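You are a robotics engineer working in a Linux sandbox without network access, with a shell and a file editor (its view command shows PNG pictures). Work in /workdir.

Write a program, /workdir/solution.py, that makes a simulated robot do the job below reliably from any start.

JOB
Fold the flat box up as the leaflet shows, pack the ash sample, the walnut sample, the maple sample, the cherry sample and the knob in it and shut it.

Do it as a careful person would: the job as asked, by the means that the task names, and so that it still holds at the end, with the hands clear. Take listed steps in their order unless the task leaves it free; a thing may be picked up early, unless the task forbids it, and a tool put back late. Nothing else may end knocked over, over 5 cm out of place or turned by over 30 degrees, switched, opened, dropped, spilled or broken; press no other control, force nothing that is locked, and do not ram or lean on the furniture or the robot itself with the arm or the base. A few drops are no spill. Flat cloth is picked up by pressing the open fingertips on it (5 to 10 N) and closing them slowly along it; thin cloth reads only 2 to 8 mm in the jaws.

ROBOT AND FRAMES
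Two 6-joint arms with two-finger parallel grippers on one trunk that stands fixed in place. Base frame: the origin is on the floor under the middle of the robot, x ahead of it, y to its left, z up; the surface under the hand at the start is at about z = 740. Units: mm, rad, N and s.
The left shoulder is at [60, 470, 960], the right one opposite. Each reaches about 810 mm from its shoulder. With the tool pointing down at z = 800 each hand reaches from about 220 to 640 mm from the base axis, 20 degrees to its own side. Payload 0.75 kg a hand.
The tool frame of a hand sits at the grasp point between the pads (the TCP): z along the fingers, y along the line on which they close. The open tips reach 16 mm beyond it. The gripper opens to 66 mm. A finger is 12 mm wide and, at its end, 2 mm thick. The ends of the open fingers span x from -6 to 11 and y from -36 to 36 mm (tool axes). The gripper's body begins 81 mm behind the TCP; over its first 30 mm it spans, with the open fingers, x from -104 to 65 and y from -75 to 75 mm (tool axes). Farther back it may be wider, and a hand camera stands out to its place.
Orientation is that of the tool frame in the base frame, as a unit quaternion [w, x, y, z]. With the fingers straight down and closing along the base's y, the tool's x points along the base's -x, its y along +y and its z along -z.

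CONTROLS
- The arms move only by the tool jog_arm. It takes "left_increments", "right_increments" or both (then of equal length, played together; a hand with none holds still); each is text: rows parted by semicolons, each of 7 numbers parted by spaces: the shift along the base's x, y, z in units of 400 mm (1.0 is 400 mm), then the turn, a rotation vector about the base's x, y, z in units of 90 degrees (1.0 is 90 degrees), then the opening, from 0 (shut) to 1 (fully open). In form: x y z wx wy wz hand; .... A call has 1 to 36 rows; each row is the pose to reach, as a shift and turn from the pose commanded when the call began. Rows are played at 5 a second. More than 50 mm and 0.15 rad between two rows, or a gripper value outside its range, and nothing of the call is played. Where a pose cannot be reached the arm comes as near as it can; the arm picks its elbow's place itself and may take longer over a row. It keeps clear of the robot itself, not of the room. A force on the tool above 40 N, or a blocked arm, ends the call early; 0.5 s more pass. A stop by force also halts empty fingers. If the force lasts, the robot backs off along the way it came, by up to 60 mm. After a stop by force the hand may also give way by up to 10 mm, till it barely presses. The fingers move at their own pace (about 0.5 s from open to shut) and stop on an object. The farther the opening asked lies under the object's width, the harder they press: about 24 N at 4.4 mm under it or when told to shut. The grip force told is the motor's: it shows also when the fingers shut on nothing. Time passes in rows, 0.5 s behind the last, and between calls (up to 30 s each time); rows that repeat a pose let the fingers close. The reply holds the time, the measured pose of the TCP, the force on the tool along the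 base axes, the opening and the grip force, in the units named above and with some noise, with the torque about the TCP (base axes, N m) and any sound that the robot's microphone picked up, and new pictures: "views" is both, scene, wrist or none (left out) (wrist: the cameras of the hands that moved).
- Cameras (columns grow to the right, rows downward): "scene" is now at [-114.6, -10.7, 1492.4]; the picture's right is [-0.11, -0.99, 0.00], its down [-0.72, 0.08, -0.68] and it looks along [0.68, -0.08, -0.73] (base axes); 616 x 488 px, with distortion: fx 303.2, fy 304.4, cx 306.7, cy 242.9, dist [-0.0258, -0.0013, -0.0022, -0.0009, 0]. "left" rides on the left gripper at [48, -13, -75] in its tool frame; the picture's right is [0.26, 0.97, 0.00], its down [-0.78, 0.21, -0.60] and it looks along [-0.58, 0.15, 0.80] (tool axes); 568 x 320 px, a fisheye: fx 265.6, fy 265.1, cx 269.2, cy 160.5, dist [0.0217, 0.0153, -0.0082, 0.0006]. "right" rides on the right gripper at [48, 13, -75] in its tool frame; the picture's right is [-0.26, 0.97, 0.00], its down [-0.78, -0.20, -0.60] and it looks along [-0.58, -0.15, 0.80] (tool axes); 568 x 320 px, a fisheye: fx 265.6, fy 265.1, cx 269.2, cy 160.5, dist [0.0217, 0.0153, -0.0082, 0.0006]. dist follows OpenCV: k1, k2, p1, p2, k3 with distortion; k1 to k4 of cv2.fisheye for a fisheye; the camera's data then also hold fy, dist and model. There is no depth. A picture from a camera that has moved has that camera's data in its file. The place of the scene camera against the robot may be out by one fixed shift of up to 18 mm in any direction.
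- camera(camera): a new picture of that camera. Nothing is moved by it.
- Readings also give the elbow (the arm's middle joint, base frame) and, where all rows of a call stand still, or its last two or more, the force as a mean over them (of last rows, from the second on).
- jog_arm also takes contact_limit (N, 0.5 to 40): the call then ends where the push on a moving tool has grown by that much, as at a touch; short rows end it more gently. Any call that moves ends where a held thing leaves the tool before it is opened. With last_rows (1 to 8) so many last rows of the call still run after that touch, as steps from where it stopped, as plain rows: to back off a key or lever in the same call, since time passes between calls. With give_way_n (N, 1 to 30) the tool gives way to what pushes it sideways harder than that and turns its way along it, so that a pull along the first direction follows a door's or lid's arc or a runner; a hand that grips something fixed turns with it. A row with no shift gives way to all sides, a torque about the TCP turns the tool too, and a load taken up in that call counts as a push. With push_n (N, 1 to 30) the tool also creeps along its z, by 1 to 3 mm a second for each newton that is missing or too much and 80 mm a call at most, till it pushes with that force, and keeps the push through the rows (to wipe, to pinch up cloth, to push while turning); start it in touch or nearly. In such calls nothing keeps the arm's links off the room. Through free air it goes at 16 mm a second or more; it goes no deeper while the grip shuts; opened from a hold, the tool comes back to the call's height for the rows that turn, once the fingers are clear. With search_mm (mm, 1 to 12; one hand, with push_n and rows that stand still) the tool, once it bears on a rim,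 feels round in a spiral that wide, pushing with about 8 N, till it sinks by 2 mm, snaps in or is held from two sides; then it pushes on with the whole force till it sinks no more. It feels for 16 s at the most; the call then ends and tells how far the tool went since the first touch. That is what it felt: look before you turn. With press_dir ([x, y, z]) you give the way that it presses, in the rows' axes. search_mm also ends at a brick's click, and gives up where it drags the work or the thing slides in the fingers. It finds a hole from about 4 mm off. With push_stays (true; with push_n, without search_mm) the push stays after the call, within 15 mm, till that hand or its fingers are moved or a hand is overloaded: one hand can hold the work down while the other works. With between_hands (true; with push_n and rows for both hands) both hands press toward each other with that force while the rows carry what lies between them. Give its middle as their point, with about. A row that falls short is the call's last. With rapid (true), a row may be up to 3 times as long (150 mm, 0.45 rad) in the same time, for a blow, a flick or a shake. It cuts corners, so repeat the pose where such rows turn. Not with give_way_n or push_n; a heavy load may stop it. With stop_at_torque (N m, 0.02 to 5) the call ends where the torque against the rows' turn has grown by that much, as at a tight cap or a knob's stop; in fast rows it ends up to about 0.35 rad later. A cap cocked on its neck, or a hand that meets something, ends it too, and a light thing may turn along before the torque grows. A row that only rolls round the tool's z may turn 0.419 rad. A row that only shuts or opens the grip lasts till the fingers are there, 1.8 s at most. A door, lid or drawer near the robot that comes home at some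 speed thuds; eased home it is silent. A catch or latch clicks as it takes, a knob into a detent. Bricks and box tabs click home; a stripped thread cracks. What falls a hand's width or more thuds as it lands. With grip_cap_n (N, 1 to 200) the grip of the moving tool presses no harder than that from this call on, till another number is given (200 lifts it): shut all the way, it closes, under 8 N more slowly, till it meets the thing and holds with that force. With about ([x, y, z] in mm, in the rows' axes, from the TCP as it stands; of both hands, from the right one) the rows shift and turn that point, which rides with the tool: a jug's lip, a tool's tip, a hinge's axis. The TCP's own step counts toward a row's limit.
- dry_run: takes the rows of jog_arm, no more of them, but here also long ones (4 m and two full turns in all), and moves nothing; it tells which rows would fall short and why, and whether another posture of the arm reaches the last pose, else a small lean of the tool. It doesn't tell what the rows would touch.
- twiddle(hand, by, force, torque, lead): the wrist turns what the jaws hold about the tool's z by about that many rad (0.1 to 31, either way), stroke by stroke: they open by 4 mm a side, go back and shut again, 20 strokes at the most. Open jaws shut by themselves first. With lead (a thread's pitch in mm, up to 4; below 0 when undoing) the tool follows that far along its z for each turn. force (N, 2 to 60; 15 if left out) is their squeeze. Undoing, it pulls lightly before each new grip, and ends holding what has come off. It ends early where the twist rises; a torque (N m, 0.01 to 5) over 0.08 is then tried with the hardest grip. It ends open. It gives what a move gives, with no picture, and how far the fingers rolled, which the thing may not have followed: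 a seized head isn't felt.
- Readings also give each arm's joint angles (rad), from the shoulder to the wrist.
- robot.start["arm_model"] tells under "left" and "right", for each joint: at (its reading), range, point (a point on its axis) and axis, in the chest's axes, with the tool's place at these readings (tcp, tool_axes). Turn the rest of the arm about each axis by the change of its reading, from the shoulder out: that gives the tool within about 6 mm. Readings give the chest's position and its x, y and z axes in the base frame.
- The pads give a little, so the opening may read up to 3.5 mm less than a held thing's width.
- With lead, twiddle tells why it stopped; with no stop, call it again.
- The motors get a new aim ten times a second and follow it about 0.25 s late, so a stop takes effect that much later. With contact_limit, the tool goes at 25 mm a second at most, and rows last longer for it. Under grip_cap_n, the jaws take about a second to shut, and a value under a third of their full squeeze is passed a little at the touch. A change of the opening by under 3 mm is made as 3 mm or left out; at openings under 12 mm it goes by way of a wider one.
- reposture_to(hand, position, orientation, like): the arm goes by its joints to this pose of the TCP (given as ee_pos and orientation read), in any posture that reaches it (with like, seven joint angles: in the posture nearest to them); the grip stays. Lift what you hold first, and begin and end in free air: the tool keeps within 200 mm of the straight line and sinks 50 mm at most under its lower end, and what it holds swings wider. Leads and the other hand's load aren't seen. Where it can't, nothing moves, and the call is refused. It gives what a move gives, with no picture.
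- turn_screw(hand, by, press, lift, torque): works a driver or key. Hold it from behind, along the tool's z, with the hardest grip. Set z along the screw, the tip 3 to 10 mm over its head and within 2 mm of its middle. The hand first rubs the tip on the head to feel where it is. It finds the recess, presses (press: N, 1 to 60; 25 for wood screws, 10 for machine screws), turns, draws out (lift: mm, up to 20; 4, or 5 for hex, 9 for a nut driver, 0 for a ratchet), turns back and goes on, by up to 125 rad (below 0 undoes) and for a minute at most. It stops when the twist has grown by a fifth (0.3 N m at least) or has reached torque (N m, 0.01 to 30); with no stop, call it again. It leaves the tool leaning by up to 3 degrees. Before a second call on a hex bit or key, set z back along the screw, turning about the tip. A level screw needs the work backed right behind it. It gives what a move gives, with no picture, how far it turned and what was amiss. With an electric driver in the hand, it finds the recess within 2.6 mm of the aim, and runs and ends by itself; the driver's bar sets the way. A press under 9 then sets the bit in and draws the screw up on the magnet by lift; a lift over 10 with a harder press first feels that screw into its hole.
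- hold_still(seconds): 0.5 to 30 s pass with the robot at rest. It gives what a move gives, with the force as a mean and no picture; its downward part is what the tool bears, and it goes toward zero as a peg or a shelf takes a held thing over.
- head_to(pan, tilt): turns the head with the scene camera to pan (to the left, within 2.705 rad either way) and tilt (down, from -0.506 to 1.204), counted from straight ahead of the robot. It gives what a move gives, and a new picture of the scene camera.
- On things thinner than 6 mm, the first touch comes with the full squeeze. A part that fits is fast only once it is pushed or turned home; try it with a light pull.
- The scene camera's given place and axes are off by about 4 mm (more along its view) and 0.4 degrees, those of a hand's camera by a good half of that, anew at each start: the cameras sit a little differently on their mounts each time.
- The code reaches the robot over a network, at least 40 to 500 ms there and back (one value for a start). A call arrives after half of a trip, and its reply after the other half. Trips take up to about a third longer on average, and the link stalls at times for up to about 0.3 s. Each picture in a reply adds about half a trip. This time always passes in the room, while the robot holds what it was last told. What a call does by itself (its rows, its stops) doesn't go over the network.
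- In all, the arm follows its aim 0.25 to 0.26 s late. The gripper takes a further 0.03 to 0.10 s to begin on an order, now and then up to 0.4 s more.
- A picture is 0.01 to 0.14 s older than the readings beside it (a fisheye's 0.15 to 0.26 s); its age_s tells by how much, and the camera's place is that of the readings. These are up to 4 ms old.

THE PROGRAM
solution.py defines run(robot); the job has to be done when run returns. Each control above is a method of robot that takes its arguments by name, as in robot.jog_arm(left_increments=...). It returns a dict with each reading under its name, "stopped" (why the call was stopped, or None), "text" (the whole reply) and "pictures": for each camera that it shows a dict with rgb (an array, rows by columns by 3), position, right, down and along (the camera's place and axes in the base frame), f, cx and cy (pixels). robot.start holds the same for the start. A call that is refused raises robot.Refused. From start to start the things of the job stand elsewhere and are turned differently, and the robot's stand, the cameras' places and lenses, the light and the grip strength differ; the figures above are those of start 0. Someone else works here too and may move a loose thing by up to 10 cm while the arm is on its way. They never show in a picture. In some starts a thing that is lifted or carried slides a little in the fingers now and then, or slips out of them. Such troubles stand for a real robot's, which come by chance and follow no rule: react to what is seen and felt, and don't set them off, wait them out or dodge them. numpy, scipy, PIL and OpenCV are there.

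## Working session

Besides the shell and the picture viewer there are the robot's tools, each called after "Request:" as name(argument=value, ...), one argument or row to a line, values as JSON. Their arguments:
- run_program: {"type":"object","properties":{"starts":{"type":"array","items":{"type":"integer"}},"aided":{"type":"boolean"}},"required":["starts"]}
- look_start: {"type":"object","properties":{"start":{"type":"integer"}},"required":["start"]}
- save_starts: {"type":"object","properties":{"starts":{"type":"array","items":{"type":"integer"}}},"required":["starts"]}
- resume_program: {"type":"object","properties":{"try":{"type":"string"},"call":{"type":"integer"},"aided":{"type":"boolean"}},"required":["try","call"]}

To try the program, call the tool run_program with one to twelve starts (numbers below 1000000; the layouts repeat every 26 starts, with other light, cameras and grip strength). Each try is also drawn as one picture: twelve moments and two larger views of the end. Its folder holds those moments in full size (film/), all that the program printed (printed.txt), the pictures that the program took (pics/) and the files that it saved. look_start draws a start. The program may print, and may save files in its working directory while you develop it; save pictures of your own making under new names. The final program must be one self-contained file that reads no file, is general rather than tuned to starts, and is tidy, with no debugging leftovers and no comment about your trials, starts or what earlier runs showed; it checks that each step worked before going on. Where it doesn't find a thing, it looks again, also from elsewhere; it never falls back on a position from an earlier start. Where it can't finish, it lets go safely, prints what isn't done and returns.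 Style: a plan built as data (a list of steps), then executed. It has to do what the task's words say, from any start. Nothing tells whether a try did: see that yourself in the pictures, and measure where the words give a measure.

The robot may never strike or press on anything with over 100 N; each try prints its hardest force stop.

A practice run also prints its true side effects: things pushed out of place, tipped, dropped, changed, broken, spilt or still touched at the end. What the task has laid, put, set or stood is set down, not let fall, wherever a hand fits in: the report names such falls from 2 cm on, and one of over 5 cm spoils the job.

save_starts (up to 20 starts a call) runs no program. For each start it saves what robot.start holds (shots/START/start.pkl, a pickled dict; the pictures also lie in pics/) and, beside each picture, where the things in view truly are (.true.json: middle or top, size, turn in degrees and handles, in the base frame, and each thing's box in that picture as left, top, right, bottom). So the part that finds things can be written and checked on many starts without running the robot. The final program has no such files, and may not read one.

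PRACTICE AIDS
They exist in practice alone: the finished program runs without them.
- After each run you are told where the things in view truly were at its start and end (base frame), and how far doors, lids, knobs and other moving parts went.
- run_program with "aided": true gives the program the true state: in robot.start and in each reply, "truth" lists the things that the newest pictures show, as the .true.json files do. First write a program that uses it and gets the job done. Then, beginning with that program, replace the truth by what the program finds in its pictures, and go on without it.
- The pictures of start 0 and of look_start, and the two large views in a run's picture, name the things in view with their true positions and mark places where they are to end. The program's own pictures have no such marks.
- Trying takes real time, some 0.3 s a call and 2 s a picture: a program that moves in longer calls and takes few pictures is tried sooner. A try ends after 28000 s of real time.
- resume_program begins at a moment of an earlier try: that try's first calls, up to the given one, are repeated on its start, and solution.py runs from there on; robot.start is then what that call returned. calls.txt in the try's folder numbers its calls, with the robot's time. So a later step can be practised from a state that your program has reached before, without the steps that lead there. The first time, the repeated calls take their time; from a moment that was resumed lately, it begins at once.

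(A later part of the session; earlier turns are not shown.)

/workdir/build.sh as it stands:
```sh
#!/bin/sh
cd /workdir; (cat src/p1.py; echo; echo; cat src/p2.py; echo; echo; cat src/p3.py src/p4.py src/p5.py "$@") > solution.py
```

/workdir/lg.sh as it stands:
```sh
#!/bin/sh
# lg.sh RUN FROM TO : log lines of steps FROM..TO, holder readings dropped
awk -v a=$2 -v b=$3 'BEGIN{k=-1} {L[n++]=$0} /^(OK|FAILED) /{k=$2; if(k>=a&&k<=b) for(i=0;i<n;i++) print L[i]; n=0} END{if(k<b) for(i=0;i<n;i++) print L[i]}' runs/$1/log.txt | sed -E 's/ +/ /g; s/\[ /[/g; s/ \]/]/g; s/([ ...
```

Request:
run_program(
  starts=[1002,66,71,46,72,1007],
  aided=true,
)

```text
start 1002: the program ran to its end; ended at 468 s after 281 calls; force stops 0; side effects: sample box is still touched; picture: runs/069_start1002/film.png
truly, at the start (base frame, mm): flat box middle [443.0, -174.0, 741.0], turned 142.0 degrees; ash sample middle [380.0, 96.0, 749.0], turned -89.0 degrees; flat box inside top [442.0, -175.0, 743.0], turned 142.0 degrees; walnut sample middle [485.0, 74.0, 749.0], turned -91.0 degrees; maple sample middle [638.0, 95.0, 749.0], turned -98.0 degrees; cherry sample middle [457.0, 169.0, 749.0], turned -83.0 degrees; knob middle [580.0, 175.0, 754.0], turned -56.0 degrees; flat box right side middle [351.0, -102.0, 741.0], turned to 0.0 degrees (shut 90.0, open 0.0); flat box right front ear middle [423.0, -9.0, 741.0], turned to -0.0 degrees (shut 90.0, open 0.0); flat box right back ear middle [279.0, -194.0, 741.0], turned to 0.0 degrees (shut 90.0, open 0.0); flat box front wall middle [515.0, -82.0, 741.0], turned to -0.0 degrees (shut 90.0, open 0.0); flat box back wall middle [371.0, -266.0, 741.0], turned to -0.0 degrees (shut 90.0, open 0.0);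 flat box wall top middle [533.0, -59.0, 741.0], turned to -0.0 degrees (shut 90.0, open 0.0); flat box inner wall middle [551.0, -37.0, 741.0], turned to -0.0 degrees (shut 90.0, open 0.0); flat box right lid wing middle [215.0, -291.0, 741.0], turned to 0.0 degrees (shut 90.0, open 0.0); flat box left side middle [535.0, -246.0, 741.0], turned to 0.0 degrees (shut 90.0, open 0.0)
truly, at the end (base frame, mm): flat box middle [449.0, -54.0, 741.0], turned 176.0 degrees; ash sample middle [332.0, 301.0, 749.0], turned -180.0 degrees; flat box inside top [449.0, -55.0, 743.0], turned 176.0 degrees; walnut sample middle [473.0, 301.0, 749.0], turned 180.0 degrees; maple sample middle [617.0, 301.0, 749.0], turned -180.0 degrees; cherry sample middle [401.0, 301.0, 749.0], turned 180.0 degrees; flat box left side middle [566.0, -62.0, 742.0], turned to 0.0 degrees (shut 90.0, open 0.0); flat box right side middle [357.0, -47.0, 767.0], turned to 88.9 degrees (shut 90.0, open 0.0); flat box front wall middle [457.0, 63.0, 742.0], turned to 0.0 degrees (shut 90.0, open 0.0); flat box left front ear middle [574.0, 55.0, 742.0], turned to 0.0 degrees (shut 90.0, open 0.0); flat box wall top middle [459.0, 92.0, 742.0], turned to 0.2 degrees (shut 90.0, open 0.0); flat box right back ear middle [333.0, -158.0, 767.0], turned to -33.6 degrees (shut 90.0, open 0.0); flat box right front ear middle [349.0, 66.0, 767.0], turned to -33.6 degrees (shut 90.0, open 0.0); flat box back wall middle [441.0, -171.0, 742.0], turned to 0.0 degrees (shut 90.0, open 0.0); flat box inner wall middle [461.0, 120.0, 742.0], turned to -0.0 degrees (shut 90.0, open 0.0); flat box left back ear middle [557.0, -178.0, 742.0], turned to 0.0 degrees (shut 90.0, open 0.0)
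truly, parts that move: flat box right side turns from 90 (shut) to 0 (open) degrees: 0 at the start, 0 to 158.6 on the way, 88.9 at the end; flat box right front ear turns from 90 (shut) to 0 (open) degrees: -0 at the start, -70.2 to -0 on the way, -33.6 at the end; flat box right back ear turns from 90 (shut) to 0 (open) degrees: 0 at the start, -70.2 to 0 on the way, -33.6 at the end; flat box front wall turns from 90 (shut) to 0 (open) degrees: -0 at the start, -0 to 0.1 on the way, 0 at the end; flat box back wall turns from 90 (shut) to 0 (open) degrees: -0 at the start, -0 to -0 on the way, 0 at the end; flat box wall top turns from 90 (shut) to 0 (open) degrees: -0 at the start, -0 to 0.2 on the way, 0.2 at the end; flat box inner wall turns from 90 (shut) to 0 (open) degrees: -0 at the start, -0 to -0 on the way, -0 at the end; flat box right lid wing turns from 90 (shut) to 0 (open) degrees: 0 at the start, 0 to 0.1 on the way, 0.1 at the end

start 66: the program ran to its end; ended at 437 s after 252 calls; force stops 0; side effects: sample box is still touched; picture: runs/069_start66/film.png
truly, at the start (base frame, mm): flat box middle [443.0, -174.0, 741.0], turned 142.0 degrees; ash sample middle [380.0, 96.0, 749.0], turned -89.0 degrees; flat box inside top [442.0, -175.0, 743.0], turned 142.0 degrees; walnut sample middle [485.0, 74.0, 749.0], turned -91.0 degrees; maple sample middle [638.0, 95.0, 749.0], turned -98.0 degrees; cherry sample middle [457.0, 169.0, 749.0], turned -83.0 degrees; knob middle [580.0, 175.0, 754.0], turned -56.0 degrees; flat box right side middle [351.0, -102.0, 741.0], turned to 0.0 degrees (shut 90.0, open 0.0); flat box right back ear middle [279.0, -194.0, 741.0], turned to 0.0 degrees (shut 90.0, open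 0.0); flat box back wall middle [371.0, -266.0, 741.0], turned to -0.0 degrees (shut 90.0, open 0.0); flat box right front ear middle [423.0, -9.0, 741.0], turned to -0.0 degrees (shut 90.0, open 0.0); flat box front wall middle [515.0, -82.0, 741.0], turned to -0.0 degrees (shut 90.0, open 0.0); flat box wall top middle [533.0, -59.0, 741.0], turned to -0.0 degrees (shut 90.0, open 0.0); flat box left side middle [535.0, -246.0, 741.0], turned to 0.0 degrees (shut 90.0, open 0.0); flat box inner wall middle [551.0, -37.0, 741.0], turned to -0.0 degrees (shut 90.0, open 0.0); flat box left back ear middle [463.0, -338.0, 741.0], turned to 0.0 degrees (shut 90.0, open 0.0)
truly, at the end (base frame, mm): flat box middle [445.0, -60.0, 741.0], turned 178.0 degrees; ash sample middle [326.0, 304.0, 749.0], turned 179.0 degrees; flat box inside top [445.0, -62.0, 743.0], turned 178.0 degrees; walnut sample middle [469.0, 305.0, 749.0], turned 180.0 degrees; maple sample middle [613.0, 303.0, 749.0], turned 180.0 degrees; cherry sample middle [398.0, 303.0, 749.0], turned 179.0 degrees; flat box left side middle [562.0, -65.0, 742.0], turned to 0.1 degrees (shut 90.0, open 0.0); flat box right side middle [352.0, -56.0, 767.0], turned to 86.9 degrees (shut 90.0, open 0.0); flat box front wall middle [449.0, 57.0, 742.0], turned to 0.0 degrees (shut 90.0, open 0.0); flat box left front ear middle [566.0, 53.0, 742.0], turned to 0.1 degrees (shut 90.0, open 0.0); flat box wall top middle [450.0, 86.0, 742.0], turned to 0.2 degrees (shut 90.0, open 0.0); flat box right back ear middle [332.0, -168.0, 766.0], turned to -32.7 degrees (shut 90.0, open 0.0); flat box right front ear middle [340.0, 57.0, 766.0], turned to -32.7 degrees (shut 90.0, open 0.0); flat box inner wall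 middle [451.0, 114.0, 742.0], turned to -0.0 degrees (shut 90.0, open 0.0); flat box back wall middle [440.0, -177.0, 741.0], turned to 0.0 degrees (shut 90.0, open 0.0); flat box left back ear middle [557.0, -181.0, 742.0], turned to 0.2 degrees (shut 90.0, open 0.0)
truly, parts that move: flat box right side turns from 90 (shut) to 0 (open) degrees: 0 at the start, 0 to 158.3 on the way, 86.9 at the end; flat box right back ear turns from 90 (shut) to 0 (open) degrees: 0 at the start, -69 to 0 on the way, -32.7 at the end; flat box back wall turns from 90 (shut) to 0 (open) degrees: -0 at the start, -0 to -0 on the way, 0 at the end; flat box right front ear turns from 90 (shut) to 0 (open) degrees: -0 at the start, -69.1 to -0 on the way, -32.7 at the end; flat box front wall turns from 90 (shut) to 0 (open) degrees: -0 at the start, -0 to 0.1 on the way, 0 at the end; flat box wall top turns from 90 (shut) to 0 (open) degrees: -0 at the start, -0 to 0.2 on the way, 0.2 at the end; flat box left side turns from 90 (shut) to 0 (open) degrees: 0 at the start, 0 to 0.1 on the way, 0.1 at the end; flat box inner wall turns from 90 (shut) to 0 (open) degrees: -0 at the start, -0 to -0 on the way, -0 at the end

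start 71: the program ran to its end; ended at 460 s after 250 calls; force stops 0; side effects: sample box is still touched; picture: runs/069_start71/film.png
truly, at the start (base frame, mm): flat box middle [498.0, -255.0, 741.0], turned -156.0 degrees; ash sample middle [307.0, -45.0, 749.0], turned -91.0 degrees; flat box inside top [498.0, -256.0, 743.0], turned -156.0 degrees; walnut sample middle [453.0, 14.0, 749.0], turned -62.0 degrees; maple sample middle [571.0, 34.0, 749.0], turned -51.0 degrees; cherry sample middle [319.0, 51.0, 749.0], turned -97.0 degrees; knob middle [577.0, 155.0, 754.0], turned -91.0 degrees; flat box right front ear middle [343.0, -195.0, 741.0], turned to -0.0 degrees (shut 90.0, open 0.0); flat box inner wall middle [426.0, -95.0, 741.0], turned to -0.0 degrees (shut 90.0, open 0.0); flat box wall top middle [438.0, -121.0, 741.0], turned to -0.0 degrees (shut 90.0, open 0.0); flat box front wall middle [450.0, -148.0, 741.0], turned to -0.0 degrees (shut 90.0, open 0.0); flat box right side middle [391.0, -302.0, 741.0], turned to 0.0 degrees (shut 90.0, open 0.0); flat box left front ear middle [557.0, -100.0, 741.0], turned to -0.0 degrees (shut 90.0, open 0.0); flat box right back ear middle [438.0, -409.0, 741.0], turned to 0.0 degrees (shut 90.0, open 0.0); flat box left side middle [605.0, -207.0, 741.0], turned to 0.0 degrees (shut 90.0, open 0.0); flat box back wall middle [545.0, -362.0, 741.0], turned to -0.0 degrees (shut 90.0, open 0.0)
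truly, at the end (base frame, mm): flat box middle [444.0, -51.0, 741.0], turned -179.0 degrees; ash sample middle [401.0, 304.0, 749.0], turned -180.0 degrees; flat box inside top [444.0, -53.0, 743.0], turned -179.0 degrees; walnut sample middle [472.0, 306.0, 749.0], turned 180.0 degrees; maple sample middle [619.0, 304.0, 749.0], turned -180.0 degrees; cherry sample middle [330.0, 306.0, 749.0], turned 180.0 degrees; knob middle [544.0, 301.0, 754.0], turned -152.0 degrees; flat box left side middle [562.0, -50.0, 742.0], turned to 0.0 degrees (shut 90.0, open 0.0); flat box right side middle [353.0, -53.0, 767.0], turned to 89.7 degrees (shut 90.0, open 0.0); flat box front wall middle [443.0, 66.0, 741.0], turned to -0.0 degrees (shut 90.0, open 0.0); flat box left front ear middle [560.0, 68.0, 742.0], turned to 0.1 degrees (shut 90.0, open 0.0); flat box wall top middle [442.0, 95.0, 742.0], turned to 0.1 degrees (shut 90.0, open 0.0); flat box right back ear middle [339.0, -165.0, 767.0], turned to -33.9 degrees (shut 90.0, open 0.0); flat box right front ear middle [335.0, 59.0, 767.0], turned to -33.9 degrees (shut 90.0, open 0.0); flat box back wall middle [446.0, -169.0, 742.0], turned to 0.0 degrees (shut 90.0, open 0.0); flat box inner wall middle [442.0, 123.0, 742.0], turned to -0.0 degrees (shut 90.0, open 0.0)
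truly, parts that move: flat box right front ear turns from 90 (shut) to 0 (open) degrees: -0 at the start, -69.5 to -0 on the way, -33.9 at the end; flat box inner wall turns from 90 (shut) to 0 (open) degrees: -0 at the start, -0 to -0 on the way, -0 at the end; flat box wall top turns from 90 (shut) to 0 (open) degrees: -0 at the start, -0 to 0.1 on the way, 0.1 at the end; flat box front wall turns from 90 (shut) to 0 (open) degrees: -0 at the start, -0 to -0 on the way, -0 at the end; flat box right side turns from 90 (shut) to 0 (open) degrees: 0 at the start, 0 to 158.3 on the way, 89.7 at the end; flat box left front ear turns from 90 (shut) to 0 (open) degrees: -0 at the start, -0 to 0.1 on the way, 0.1 at the end; flat box right back ear turns from 90 (shut) to 0 (open) degrees: 0 at the start, -69.4 to 0 on the way, -33.9 at the end; flat box left side turns from 90 (shut) to 0 (open) degrees: 0 at the start, 0 to 0 on the way, 0 at the end

start 46: the program ran to its end; ended at 431 s after 248 calls; force stops 0; side effects: sample box is still touched; picture: runs/069_start46/film.png
truly, at the start (base frame, mm): flat box middle [396.0, -219.0, 741.0], turned 143.0 degrees; ash sample middle [339.0, 48.0, 749.0], turned -113.0 degrees; flat box inside top [395.0, -221.0, 743.0], turned 143.0 degrees; walnut sample middle [509.0, 77.0, 749.0], turned -88.0 degrees; maple sample middle [607.0, 37.0, 749.0], turned -67.0 degrees; cherry sample middle [418.0, 181.0, 749.0], turned -59.0 degrees; knob middle [570.0, 158.0, 754.0], turned -72.0 degrees; flat box right side middle [303.0, -148.0, 741.0], turned to 0.0 degrees (shut 90.0, open 0.0); flat box right front ear middle [375.0, -55.0, 741.0], turned to -0.0 degrees (shut 90.0, open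 0.0); flat box front wall middle [467.0, -126.0, 741.0], turned to -0.0 degrees (shut 90.0, open 0.0); flat box wall top middle [485.0, -103.0, 741.0], turned to -0.0 degrees (shut 90.0, open 0.0); flat box right back ear middle [232.0, -241.0, 741.0], turned to 0.0 degrees (shut 90.0, open 0.0); flat box inner wall middle [502.0, -81.0, 741.0], turned to -0.0 degrees (shut 90.0, open 0.0); flat box back wall middle [325.0, -313.0, 741.0], turned to -0.0 degrees (shut 90.0, open 0.0); flat box left side middle [489.0, -291.0, 741.0], turned to 0.0 degrees (shut 90.0, open 0.0); flat box left front ear middle [560.0, -197.0, 741.0], turned to -0.0 degrees (shut 90.0, open 0.0)
truly, at the end (base frame, mm): flat box middle [449.0, -57.0, 741.0], turned 178.0 degrees; ash sample middle [399.0, 307.0, 749.0], turned -180.0 degrees; flat box inside top [449.0, -59.0, 743.0], turned 178.0 degrees; walnut sample middle [469.0, 308.0, 749.0], turned -180.0 degrees; maple sample middle [613.0, 308.0, 749.0], turned -180.0 degrees; cherry sample middle [325.0, 307.0, 749.0], turned -180.0 degrees; flat box left side middle [566.0, -61.0, 742.0], turned to 0.1 degrees (shut 90.0, open 0.0); flat box right side middle [357.0, -54.0, 767.0], turned to 89.6 degrees (shut 90.0, open 0.0); flat box front wall middle [452.0, 60.0, 741.0], turned to -0.0 degrees (shut 90.0, open 0.0); flat box left front ear middle [569.0, 57.0, 742.0], turned to 0.0 degrees (shut 90.0, open 0.0); flat box wall top middle [453.0, 89.0, 742.0], turned to 0.1 degrees (shut 90.0, open 0.0); flat box right back ear middle [338.0, -166.0, 767.0], turned to -33.8 degrees (shut 90.0, open 0.0); flat box right front ear middle [344.0, 59.0, 767.0], turned to -33.9 degrees (shut 90.0, open 0.0); flat box back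 wall middle [445.0, -174.0, 741.0], turned to 0.0 degrees (shut 90.0, open 0.0); flat box inner wall middle [454.0, 117.0, 742.0], turned to -0.0 degrees (shut 90.0, open 0.0); flat box left back ear middle [562.0, -177.0, 742.0], turned to 0.1 degrees (shut 90.0, open 0.0)
truly, parts that move: flat box right side turns from 90 (shut) to 0 (open) degrees: 0 at the start, 0 to 158.4 on the way, 89.6 at the end; flat box right front ear turns from 90 (shut) to 0 (open) degrees: -0 at the start, -69.8 to -0 on the way, -33.9 at the end; flat box front wall turns from 90 (shut) to 0 (open) degrees: -0 at the start, -0 to -0 on the way, -0 at the end; flat box wall top turns from 90 (shut) to 0 (open) degrees: -0 at the start, -0 to 0.1 on the way, 0.1 at the end; flat box right back ear turns from 90 (shut) to 0 (open) degrees: 0 at the start, -69.8 to 0.1 on the way, -33.8 at the end; flat box inner wall turns from 90 (shut) to 0 (open) degrees: -0 at the start, -0 to -0 on the way, -0 at the end; flat box back wall turns from 90 (shut) to 0 (open) degrees: -0 at the start, -0 to -0 on the way, 0 at the end; flat box left side turns from 90 (shut) to 0 (open) degrees: 0 at the start, 0 to 0.1 on the way, 0.1 at the end

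start 72: the program ran to its end; ended at 449 s after 256 calls; force stops 0; side effects: sample box is still touched; picture: runs/069_start72/film.png
truly, at the start (base frame, mm): flat box middle [396.0, -220.0, 741.0], turned 143.0 degrees; ash sample middle [339.0, 47.0, 749.0], turned -113.0 degrees; flat box inside top [395.0, -221.0, 743.0], turned 143.0 degrees; walnut sample middle [509.0, 77.0, 749.0], turned -88.0 degrees; maple sample middle [607.0, 37.0, 749.0], turned -67.0 degrees; cherry sample middle [418.0, 181.0, 749.0], turned -59.0 degrees; knob middle [570.0, 158.0, 754.0], turned -72.0 degrees; flat box right side middle [303.0, -148.0, 741.0], turned to 0.0 degrees (shut 90.0, open 0.0); flat box right front ear middle [375.0, -55.0, 741.0], turned to -0.0 degrees (shut 90.0, open 0.0); flat box front wall middle [467.0, -126.0, 741.0], turned to -0.0 degrees (shut 90.0, open 0.0); flat box right back ear middle [232.0, -241.0, 741.0], turned to 0.0 degrees (shut 90.0, open 0.0); flat box wall top middle [485.0, -104.0, 741.0], turned to -0.0 degrees (shut 90.0, open 0.0); flat box inner wall middle [502.0, -81.0, 741.0], turned to -0.0 degrees (shut 90.0, open 0.0); flat box back wall middle [325.0, -313.0, 741.0], turned to -0.0 degrees (shut 90.0, open 0.0); flat box left side middle [489.0, -291.0, 741.0], turned to 0.0 degrees (shut 90.0, open 0.0); flat box left front ear middle [560.0, -197.0, 741.0], turned to -0.0 degrees (shut 90.0, open 0.0)
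truly, at the end (base frame, mm): flat box middle [447.0, -57.0, 741.0], turned 178.0 degrees; ash sample middle [398.0, 307.0, 749.0], turned 179.0 degrees; flat box inside top [447.0, -59.0, 743.0], turned 178.0 degrees; walnut sample middle [470.0, 307.0, 749.0], turned 180.0 degrees; maple sample middle [616.0, 307.0, 749.0], turned 180.0 degrees; cherry sample middle [325.0, 308.0, 749.0], turned 180.0 degrees; flat box left side middle [564.0, -62.0, 742.0], turned to 0.1 degrees (shut 90.0, open 0.0); flat box right side middle [354.0, -53.0, 767.0], turned to 86.4 degrees (shut 90.0, open 0.0); flat box front wall middle [452.0, 60.0, 742.0], turned to 0.0 degrees (shut 90.0, open 0.0); flat box left front ear middle [569.0, 55.0, 742.0], turned to 0.0 degrees (shut 90.0, open 0.0); flat box wall top middle [453.0, 89.0, 742.0], turned to 0.1 degrees (shut 90.0, open 0.0); flat box right back ear middle [334.0, -165.0, 766.0], turned to -31.1 degrees (shut 90.0, open 0.0); flat box right front ear middle [343.0, 61.0, 766.0], turned to -31.1 degrees (shut 90.0, open 0.0); flat box inner wall middle [454.0, 117.0, 742.0], turned to -0.0 degrees (shut 90.0, open 0.0); flat box back wall middle [442.0, -174.0, 741.0], turned to 0.0 degrees (shut 90.0, open 0.0); flat box left back ear middle [558.0, -179.0, 742.0], turned to 0.1 degrees (shut 90.0, open 0.0)
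truly, parts that move: flat box right side turns from 90 (shut) to 0 (open) degrees: 0 at the start, 0 to 157.1 on the way, 86.4 at the end; flat box right front ear turns from 90 (shut) to 0 (open) degrees: -0 at the start, -64.7 to -0 on the way, -31.1 at the end; flat box front wall turns from 90 (shut) to 0 (open) degrees: -0 at the start, -0 to -0 on the way, 0 at the end; flat box right back ear turns from 90 (shut) to 0 (open) degrees: 0 at the start, -64.6 to 0 on the way, -31.1 at the end; flat box wall top turns from 90 (shut) to 0 (open) degrees: -0 at the start, -0 to 0.1 on the way, 0.1 at the end; flat box inner wall turns from 90 (shut) to 0 (open) degrees: -0 at the start, -0 to -0 on the way, -0 at the end; flat box back wall turns from 90 (shut) to 0 (open) degrees: -0 at the start, -0 to -0 on the way, 0 at the end; flat box left side turns from 90 (shut) to 0 (open) degrees: 0 at the start, 0 to 0.1 on the way, 0.1 at the end

start 1007: the program ran to its end; ended at 425 s after 242 calls; force stops 0; side effects: sample box is still touched; picture: runs/069_start1007/film.png
truly, at the start (base frame, mm): flat box middle [498.0, -255.0, 741.0], turned -156.0 degrees; ash sample middle [307.0, -45.0, 749.0], turned -91.0 degrees; flat box inside top [498.0, -256.0, 743.0], turned -156.0 degrees; walnut sample middle [453.0, 14.0, 749.0], turned -62.0 degrees; maple sample middle [571.0, 34.0, 749.0], turned -51.0 degrees; cherry sample middle [319.0, 51.0, 749.0], turned -97.0 degrees; knob middle [577.0, 155.0, 754.0], turned -91.0 degrees; flat box right front ear middle [343.0, -195.0, 741.0], turned to -0.0 degrees (shut 90.0, open 0.0); flat box right side middle [391.0, -302.0, 741.0], turned to 0.0 degrees (shut 90.0, open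 0.0); flat box front wall middle [450.0, -148.0, 741.0], turned to -0.0 degrees (shut 90.0, open 0.0); flat box wall top middle [438.0, -121.0, 741.0], turned to -0.0 degrees (shut 90.0, open 0.0); flat box inner wall middle [426.0, -95.0, 741.0], turned to -0.0 degrees (shut 90.0, open 0.0); flat box right back ear middle [438.0, -409.0, 741.0], turned to 0.0 degrees (shut 90.0, open 0.0); flat box left front ear middle [557.0, -100.0, 741.0], turned to -0.0 degrees (shut 90.0, open 0.0); flat box back wall middle [545.0, -362.0, 741.0], turned to -0.0 degrees (shut 90.0, open 0.0); flat box left side middle [605.0, -207.0, 741.0], turned to 0.0 degrees (shut 90.0, open 0.0)
truly, at the end (base frame, mm): flat box middle [439.0, -54.0, 741.0], turned 180.0 degrees; ash sample middle [400.0, 303.0, 749.0], turned 180.0 degrees; flat box inside top [439.0, -56.0, 743.0], turned 180.0 degrees; walnut sample middle [471.0, 304.0, 749.0], turned 180.0 degrees; cherry sample middle [329.0, 306.0, 749.0], turned 180.0 degrees; knob middle [544.0, 302.0, 754.0], turned -151.0 degrees; flat box left side middle [556.0, -55.0, 742.0], turned to 0.0 degrees (shut 90.0, open 0.0); flat box right side middle [346.0, -54.0, 767.0], turned to 86.5 degrees (shut 90.0, open 0.0); flat box front wall middle [439.0, 63.0, 741.0], turned to -0.0 degrees (shut 90.0, open 0.0); flat box left front ear middle [556.0, 63.0, 742.0], turned to 0.1 degrees (shut 90.0, open 0.0); flat box wall top middle [439.0, 92.0, 742.0], turned to 0.1 degrees (shut 90.0, open 0.0); flat box right back ear middle [331.0, -167.0, 766.0], turned to -31.9 degrees (shut 90.0, open 0.0); flat box right front ear middle [331.0, 59.0, 766.0], turned to -31.9 degrees (shut 90.0, open 0.0); flat box inner wall middle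 [439.0, 120.0, 742.0], turned to -0.0 degrees (shut 90.0, open 0.0); flat box back wall middle [439.0, -172.0, 741.0], turned to 0.0 degrees (shut 90.0, open 0.0); flat box left back ear middle [556.0, -172.0, 742.0], turned to 0.1 degrees (shut 90.0, open 0.0)
truly, parts that move: flat box right front ear turns from 90 (shut) to 0 (open) degrees: -0 at the start, -67 to -0 on the way, -31.9 at the end; flat box right side turns from 90 (shut) to 0 (open) degrees: 0 at the start, 0 to 157.8 on the way, 86.5 at the end; flat box front wall turns from 90 (shut) to 0 (open) degrees: -0 at the start, -0 to -0 on the way, -0 at the end; flat box wall top turns from 90 (shut) to 0 (open) degrees: -0 at the start, -0 to 0.1 on the way, 0.1 at the end; flat box inner wall turns from 90 (shut) to 0 (open) degrees: -0 at the start, -0 to -0 on the way, -0 at the end; flat box right back ear turns from 90 (shut) to 0 (open) degrees: 0 at the start, -67 to 0.1 on the way, -31.9 at the end; flat box left front ear turns from 90 (shut) to 0 (open) degrees: -0 at the start, -0 to 0.1 on the way, 0.1 at the end; flat box back wall turns from 90 (shut) to 0 (open) degrees: -0 at the start, -0 to -0 on the way, 0 at the end
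```

```bash
cd /workdir && for s in 1002 66 71 46 72 1007; do echo -n "$s: "; W=200 ./lg.sh 069_start$s 2 2 | grep -E ' [lr]\[' | awk '{ if (match($0,/ \[[0-9.]+ -?[0-9.]+ -?[0-9.]+\] *$/)) p=substr($0,RSTART); if ($0 ~ /r\[-1[0-9][0-9.]+ -2[0-9.]+ 1[56]/) printf "%s", p }'; echo; cat runs/069_start$s/printed.txt | grep -v '^$' | head -3; done; W=150 ./lg.sh 069_start1002 2 2 | sed -n 20,75p | grep -E 'l\[.*r\['
```

```text
1002:  [470.6 -61.5 -25.6] [470.6 -61.4 -12.3] [462.3 -64.7 -8.5] [448.1 -54.6 -4.2]
66:  [467.8 -57.6 -24] [455.7 -57.6 -7.9] [444.9 -62.6 -2.7]
71:  [429.2 -105.2 27.2] [431 -71 11.3] [443.3 -52.5 0.3]
46:  [463.6 -56.6 -19.4] [456.9 -51.8 -6.3] [448 -58.1 -1.9]
72:  [461 -60 -20.4] [453.9 -53.8 -7.1] [445.7 -58.3 -2.8]
1007:  [419.6 -94.4 27] [435.9 -56.6 4.2] [438 -55.5 -0.5]
 184 l[-3.7 113.9 4.2] d[-2.7 -0.3 -0.2] g10 r[-0.8 -166 4.5] d[-0.5 4.1 1.5] g11 [469.3 -59.7 -13]
 185 l[-4.6 113.4 4.2] d[-3.6 -0.8 -0.2] g10 r[-0.2 -166.3 4.6] d[0.2 3.8 1.6] g11 
 186 l[-5.3 111.9 4.5] d[-4.3 -2.3 0.1] g10 r[2.3 -168.6 4.6] d[2.7 1.5 1.6] g11 [470.6 -61.4 -12.3]
 187 l[-5.4 111.7 4.6] d[-4.5 -2.5 0.2] g10 r[2.4 -168.7 4.6] d[2.8 1.4 1.6] g11 
 188 l[-2.6 112.1 4.8] d[-1.6 -2.1 0.4] g10 r[2.3 -169.2 4.6] d[2.7 0.9 1.6] g11 
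 189 l[0.8 113 76] d[3.4 0.9 1.6] g10 r[1.5 -169.5 71.6] d[-0.8 -0.3 -1.4] g10 
 205 l[-6.3 111.6 3.6] d[-5.7 -4.2 0.2] g10 r[1.6 -174 4.6] d[2.5 -3 1.6] g11 [462.3 -64.7 -8.5]
 206 l[-6.3 111.7 3.6] d[-5.7 -4.1 0.1] g10 r[1.6 -174 4.6] d[2.5 -3 1.6] g11 
 207 l[-6.6 112.2 3.4] d[-6 -3.6 -0.1] g10 r[1.4 -173.9 4.6] d[2.4 -2.9 1.6] g11 
 208 l[-6.7 112.2 3.4] d[-6 -3.6 -0.1] g10 r[1.3 -173.8 4.6] d[2.3 -2.8 1.6] g11 
 209 l[-5 112 3.4] d[-4.3 -3.8 -0] g10 r[1.3 -173.8 4.6] d[2.3 -2.8 1.6] g11 
 210 l[-2.4 111.3 73.1] d[2.6 -0.8 -0.3] g10 r[1.8 -173.3 72.8] d[0.5 0.5 -0.2] g10 
 226 l[-1.2 116.8 3.1] d[-0.1 1.9 -0.1] g11 r[-2.1 -162.5 4.8] d[-2.2 6.8 1.8] g11 [448.1 -54.6 -4.2]
 227 l[-1.4 116.7 3.1] d[-0.3 1.8 -0.1] g11 r[-2 -162.6 4.7] d[-2.1 6.7 1.7] g11 
 228 l[-1.4 116.7 3.1] d[-0.3 1.8 -0.1] g11 r[-1.9 -162.7 4.6] d[-2 6.6 1.6] g11 
 229 l[-1.4 116.6 3] d[-0.3 1.7 -0.2] g11 r[-1.8 -162.8 4.4] d[-2 6.5 1.4] g10 
 230 l[-1.4 116.5 3.1] d[-0.3 1.6 -0.1] g12 r[-1.7 -162.9 4.4] d[-1.8 6.4 1.4] g10 
 231 l[1.4 118.3 72.9] d[2.8 1.8 -0.3] g11 r[-3.2 -162 70.6] d[-1.5 0.9 -2.4] g10 
 247 l[41.2 19.4 7.2] d[-3.8 0.2 0.2] g64 r[-109.6 5 5.4] d[-0.1 -0 3.7] g66 
 248 l[41.2 19.5 7.2] d[-3.8 0.3 0.2] g64 r[-109.5 5 5.7] d[0 0 0.1] g66 
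 249 l[41.2 19.5 7.2] d[-3.8 0.3 0.2] g64 r[-109.6 4.7 7.2] d[-0.3 -0.3 -2.8] g66 ns=2 
 250 l[41.4 19.5 7.2] d[-3.6 0.3 0.2] g64 r[-109.4 4.6 10.7] d[-0.9 -0.4 -4.5] g66 ns=6 
 251 l[41.4 19.7 7.1] d[-3.7 0.4 0.1] g64 r[-108.3 4.9 16.7] d[-2.2 -0.1 -6] g66 ns=13 
 252 l[41.3 19.8 7.1] d[-3.7 0.6 0.1] g64 r[-106.4 4.6 23.4] d[-3.7 -0.4 -6.5] g66 ns=21 
 253 l[41.3 19.7 7.2] d[-3.8 0.5 0.2] g64 r[-103.9 5.1 29.4] d[-5.7 0.1 -6.9] g66 ns=29 
 254 l[41.6 19.7 7.2] d[-3.5 0.5 0.2] g65 r[-59.3 -14.4 40.7] d[33.5 -19.4 -1.3] g66 ns=13 
```

```bash
cd /workdir && ./build.sh && python3 -m pyflakes solution.py 2>&1 | head; grep -n -i -E "truth|open\(|pickle|debug|trial|start [0-9]" solution.py; wc -l solution.py; md5sum solution.py; cp solution.py keep/solution_070.py; cp -r src keep/src_070
```

```text
python3.13: No module named pyflakes
1940 solution.py
95ec11cc3c46db65c64fb135c2fcc8df  solution.py
```

Request:
run_program(
  starts=[200,201,202,203,204,205,206,207,208,209,210,211],
)

```text
start 200: the program ran to its end; ended at 1563 s after 735 calls; force stops 0; side effects: none; picture: runs/070_start200/film.png
truly, at the start (base frame, mm): flat box middle [454.0, -186.0, 741.0], turned 146.0 degrees; ash sample middle [361.0, 77.0, 749.0], turned -79.0 degrees; flat box inside top [453.0, -188.0, 743.0], turned 146.0 degrees; walnut sample middle [504.0, 67.0, 749.0], turned -102.0 degrees; maple sample middle [622.0, 73.0, 749.0], turned -79.0 degrees; cherry sample middle [453.0, 178.0, 749.0], turned -112.0 degrees; knob middle [599.0, 180.0, 754.0], turned -113.0 degrees; flat box right side middle [357.0, -120.0, 741.0], turned to 0.0 degrees (shut 90.0, open 0.0); flat box right back ear middle [291.0, -217.0, 741.0], turned to 0.0 degrees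 (shut 90.0, open 0.0); flat box back wall middle [388.0, -283.0, 741.0], turned to -0.0 degrees (shut 90.0, open 0.0); flat box right lid wing middle [234.0, -318.0, 741.0], turned to 0.0 degrees (shut 90.0, open 0.0); flat box right front ear middle [423.0, -23.0, 741.0], turned to -0.0 degrees (shut 90.0, open 0.0); flat box lid middle [325.0, -376.0, 741.0], turned to -0.0 degrees (shut 90.0, open 0.0); flat box front wall middle [519.0, -89.0, 741.0], turned to -0.0 degrees (shut 90.0, open 0.0); flat box left side middle [550.0, -252.0, 741.0], turned to 0.0 degrees (shut 90.0, open 0.0); flat box left back ear middle [485.0, -349.0, 741.0], turned to 0.0 degrees (shut 90.0, open 0.0)
truly, at the end (base frame, mm): flat box middle [421.0, 130.0, 741.0], turned -179.0 degrees; flat box wall top middle [419.0, 218.0, 793.0], turned to 88.3 degrees (shut 90.0, open 0.0); flat box front wall middle [419.0, 221.0, 767.0], turned to 89.4 degrees (shut 90.0, open 0.0); flat box inner wall middle [419.0, 214.0, 768.0], turned to 90.9 degrees (shut 90.0, open 0.0); flat box lid flap middle [419.0, 210.0, 770.0], turned to 86.9 degrees (shut 90.0, open 0.0); flat box right side middle [329.0, 128.0, 767.0], turned to 89.4 degrees (shut 90.0, open 0.0); flat box right lid wing middle [334.0, 124.0, 772.0], turned to 89.9 degrees (shut 90.0, open 0.0); flat box lid middle [421.0, 122.0, 792.0], turned to 92.8 degrees (shut 90.0, open 0.0); flat box left lid wing middle [508.0, 127.0, 772.0], turned to 90.0 degrees (shut 90.0, open 0.0); flat box left side middle [513.0, 131.0, 767.0], turned to 89.7 degrees (shut 90.0, open 0.0); flat box right back ear middle [360.0, 40.0, 767.0], turned to 89.8 degrees (shut 90.0, open 0.0); flat box back wall middle [423.0, 37.0, 767.0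], turned to 87.6 degrees (shut 90.0, open 0.0)
truly, parts that move: flat box right side turns from 90 (shut) to 0 (open) degrees: 0 at the start, 0 to 158.5 on the way, 89.4 at the end; flat box right back ear turns from 90 (shut) to 0 (open) degrees: 0 at the start, -70.1 to 172 on the way, 89.8 at the end; flat box back wall turns from 90 (shut) to 0 (open) degrees: -0 at the start, -0 to 90.5 on the way, 87.6 at the end; flat box right lid wing turns from 90 (shut) to 0 (open) degrees: 0 at the start, 0 to 169.8 on the way, 89.9 at the end; flat box right front ear turns from 90 (shut) to 0 (open) degrees: -0 at the start, -70.1 to 156.9 on the way, 89.6 at the end; flat box lid turns from 90 (shut) to 0 (open) degrees: -0 at the start, -0 to 92.8 on the way, 92.8 at the end; flat box front wall turns from 90 (shut) to 0 (open) degrees: -0 at the start, -0 to 90.9 on the way, 89.4 at the end; flat box left side turns from 90 (shut) to 0 (open) degrees: 0 at the start, 0 to 160.3 on the way, 89.7 at the end
crease the top of the front wall: the wall top stands at 35 degrees
The box is folded, packed and shut.

start 201: the program ran to its end; ended at 1306 s after 728 calls; force stops 0; side effects: none; picture: runs/070_start201/film.png
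truly, at the start (base frame, mm): flat box middle [498.0, -255.0, 741.0], turned -156.0 degrees; ash sample middle [307.0, -45.0, 749.0], turned -91.0 degrees; flat box inside top [498.0, -256.0, 743.0], turned -156.0 degrees; walnut sample middle [453.0, 15.0, 749.0], turned -62.0 degrees; maple sample middle [571.0, 35.0, 749.0], turned -51.0 degrees; cherry sample middle [319.0, 51.0, 749.0], turned -97.0 degrees; knob middle [576.0, 156.0, 754.0], turned -91.0 degrees; flat box right front ear middle [343.0, -195.0, 741.0], turned to -0.0 degrees (shut 90.0, open 0.0); flat box wall top middle [438.0, -121.0, 741.0], turned to -0.0 degrees (shut 90.0, open 0.0); flat box inner wall middle [427.0, -95.0, 741.0], turned to -0.0 degrees (shut 90.0, open 0.0); flat box front wall middle [450.0, -147.0, 741.0], turned to -0.0 degrees (shut 90.0, open 0.0); flat box right side middle [391.0, -302.0, 741.0], turned to 0.0 degrees (shut 90.0, open 0.0); flat box left front ear middle [557.0, -100.0, 741.0], turned to -0.0 degrees (shut 90.0, open 0.0); flat box right back ear middle [439.0, -409.0, 741.0], turned to 0.0 degrees (shut 90.0, open 0.0); flat box left side middle [605.0, -207.0, 741.0], turned to 0.0 degrees (shut 90.0, open 0.0); flat box back wall middle [546.0, -362.0, 741.0], turned to -0.0 degrees (shut 90.0, open 0.0)
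truly, at the end (base frame, mm): flat box middle [428.0, 129.0, 741.0], turned 178.0 degrees; flat box wall top middle [431.0, 217.0, 793.0], turned to 89.2 degrees (shut 90.0, open 0.0); flat box lid flap middle [431.0, 209.0, 774.0], turned to 88.0 degrees (shut 90.0, open 0.0); flat box inner wall middle [431.0, 214.0, 767.0], turned to 90.0 degrees (shut 90.0, open 0.0); flat box right lid wing middle [341.0, 128.0, 774.0], turned to 88.0 degrees (shut 90.0, open 0.0); flat box right side middle [337.0, 131.0, 767.0], turned to 89.9 degrees (shut 90.0, open 0.0); flat box lid middle [428.0, 122.0, 794.0], turned to 91.6 degrees (shut 90.0, open 0.0); flat box left side middle [520.0, 127.0, 767.0], turned to 89.9 degrees (shut 90.0, open 0.0); flat box back wall middle [426.0, 36.0, 767.0], turned to 87.4 degrees (shut 90.0, open 0.0)
truly, parts that move: flat box right front ear turns from 90 (shut) to 0 (open) degrees: -0 at the start, -68.6 to 159.4 on the way, 89.6 at the end; flat box wall top turns from 90 (shut) to 0 (open) degrees: -0 at the start, -0 to 97.5 on the way, 89.2 at the end; flat box inner wall turns from 90 (shut) to 0 (open) degrees: -0 at the start, -0 to 109.4 on the way, 90 at the end; flat box front wall turns from 90 (shut) to 0 (open) degrees: -0 at the start, -0 to 90.5 on the way, 89.4 at the end; flat box right side turns from 90 (shut) to 0 (open) degrees: 0 at the start, 0 to 158.1 on the way, 89.9 at the end; flat box left front ear turns from 90 (shut) to 0 (open) degrees: -0 at the start, -75 to 161.9 on the way, 89.6 at the end; flat box right back ear turns from 90 (shut) to 0 (open) degrees: 0 at the start, -68.6 to 172 on the way, 90.2 at the end; flat box left side turns from 90 (shut) to 0 (open) degrees: 0 at the start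, 0 to 160.1 on the way, 89.9 at the end
The box is folded, packed and shut.

start 202: the program ran to its end; ended at 1457 s after 733 calls; force stops 0; side effects: none; picture: runs/070_start202/film.png
truly, at the start (base frame, mm): flat box middle [396.0, -220.0, 741.0], turned 143.0 degrees; ash sample middle [339.0, 47.0, 749.0], turned -113.0 degrees; flat box inside top [395.0, -221.0, 743.0], turned 143.0 degrees; walnut sample middle [509.0, 77.0, 749.0], turned -88.0 degrees; maple sample middle [607.0, 37.0, 749.0], turned -67.0 degrees; cherry sample middle [418.0, 181.0, 749.0], turned -59.0 degrees; knob middle [570.0, 158.0, 754.0], turned -72.0 degrees; flat box right side middle [303.0, -148.0, 741.0], turned to 0.0 degrees (shut 90.0, open 0.0); flat box right front ear middle [375.0, -55.0, 741.0], turned to -0.0 degrees (shut 90.0, open 0.0); flat box right back ear middle [232.0, -241.0, 741.0], turned to 0.0 degrees (shut 90.0, open 0.0); flat box front wall middle [467.0, -126.0, 741.0], turned to -0.0 degrees (shut 90.0, open 0.0); flat box back wall middle [325.0, -313.0, 741.0], turned to -0.0 degrees (shut 90.0, open 0.0); flat box wall top middle [485.0, -104.0, 741.0], turned to -0.0 degrees (shut 90.0, open 0.0); flat box inner wall middle [502.0, -81.0, 741.0], turned to -0.0 degrees (shut 90.0, open 0.0); flat box left side middle [489.0, -291.0, 741.0], turned to 0.0 degrees (shut 90.0, open 0.0); flat box right lid wing middle [170.0, -339.0, 741.0], turned to 0.0 degrees (shut 90.0, open 0.0)
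truly, at the end (base frame, mm): flat box middle [415.0, 129.0, 741.0], turned -178.0 degrees; flat box wall top middle [412.0, 217.0, 793.0], turned to 89.4 degrees (shut 90.0, open 0.0); flat box inner wall middle [412.0, 213.0, 767.0], turned to 89.8 degrees (shut 90.0, open 0.0); flat box lid flap middle [412.0, 209.0, 770.0], turned to 87.0 degrees (shut 90.0, open 0.0); flat box right lid wing middle [330.0, 122.0, 772.0], turned to 95.5 degrees (shut 90.0, open 0.0); flat box right side middle [323.0, 126.0, 767.0], turned to 89.3 degrees (shut 90.0, open 0.0); flat box lid middle [415.0, 122.0, 792.0], turned to 92.8 degrees (shut 90.0, open 0.0); flat box left side middle [507.0, 132.0, 767.0], turned to 89.3 degrees (shut 90.0, open 0.0); flat box right back ear middle [355.0, 38.0, 767.0], turned to 89.8 degrees (shut 90.0, open 0.0); flat box back wall middle [418.0, 36.0, 767.0], turned to 87.8 degrees (shut 90.0, open 0.0); leaflet middle [721.0, -346.0, 873.0], turned -96.0 degrees
truly, parts that move: flat box right side turns from 90 (shut) to 0 (open) degrees: 0 at the start, 0 to 157.5 on the way, 89.3 at the end; flat box right front ear turns from 90 (shut) to 0 (open) degrees: -0 at the start, -65.9 to 157.2 on the way, 89.7 at the end; flat box right back ear turns from 90 (shut) to 0 (open) degrees: 0 at the start, -65.8 to 171.2 on the way, 89.8 at the end; flat box front wall turns from 90 (shut) to 0 (open) degrees: -0 at the start, -0 to 90.6 on the way, 89.5 at the end; flat box back wall turns from 90 (shut) to 0 (open) degrees: -0 at the start, -0.1 to 90.5 on the way, 87.8 at the end; flat box wall top turns from 90 (shut) to 0 (open) degrees: -0 at the start, -0 to 98 on the way, 89.4 at the end; flat box inner wall turns from 90 (shut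) to 0 (open) degrees: -0 at the start, -0.9 to 109.6 on the way, 89.8 at the end; flat box left side turns from 90 (shut) to 0 (open) degrees: 0 at the start, 0 to 160.5 on the way, 89.3 at the end
The box is folded, packed and shut.

start 203: the program ran to its end; ended at 1539 s after 691 calls; force stops 0; side effects: none; picture: runs/070_start203/film.png
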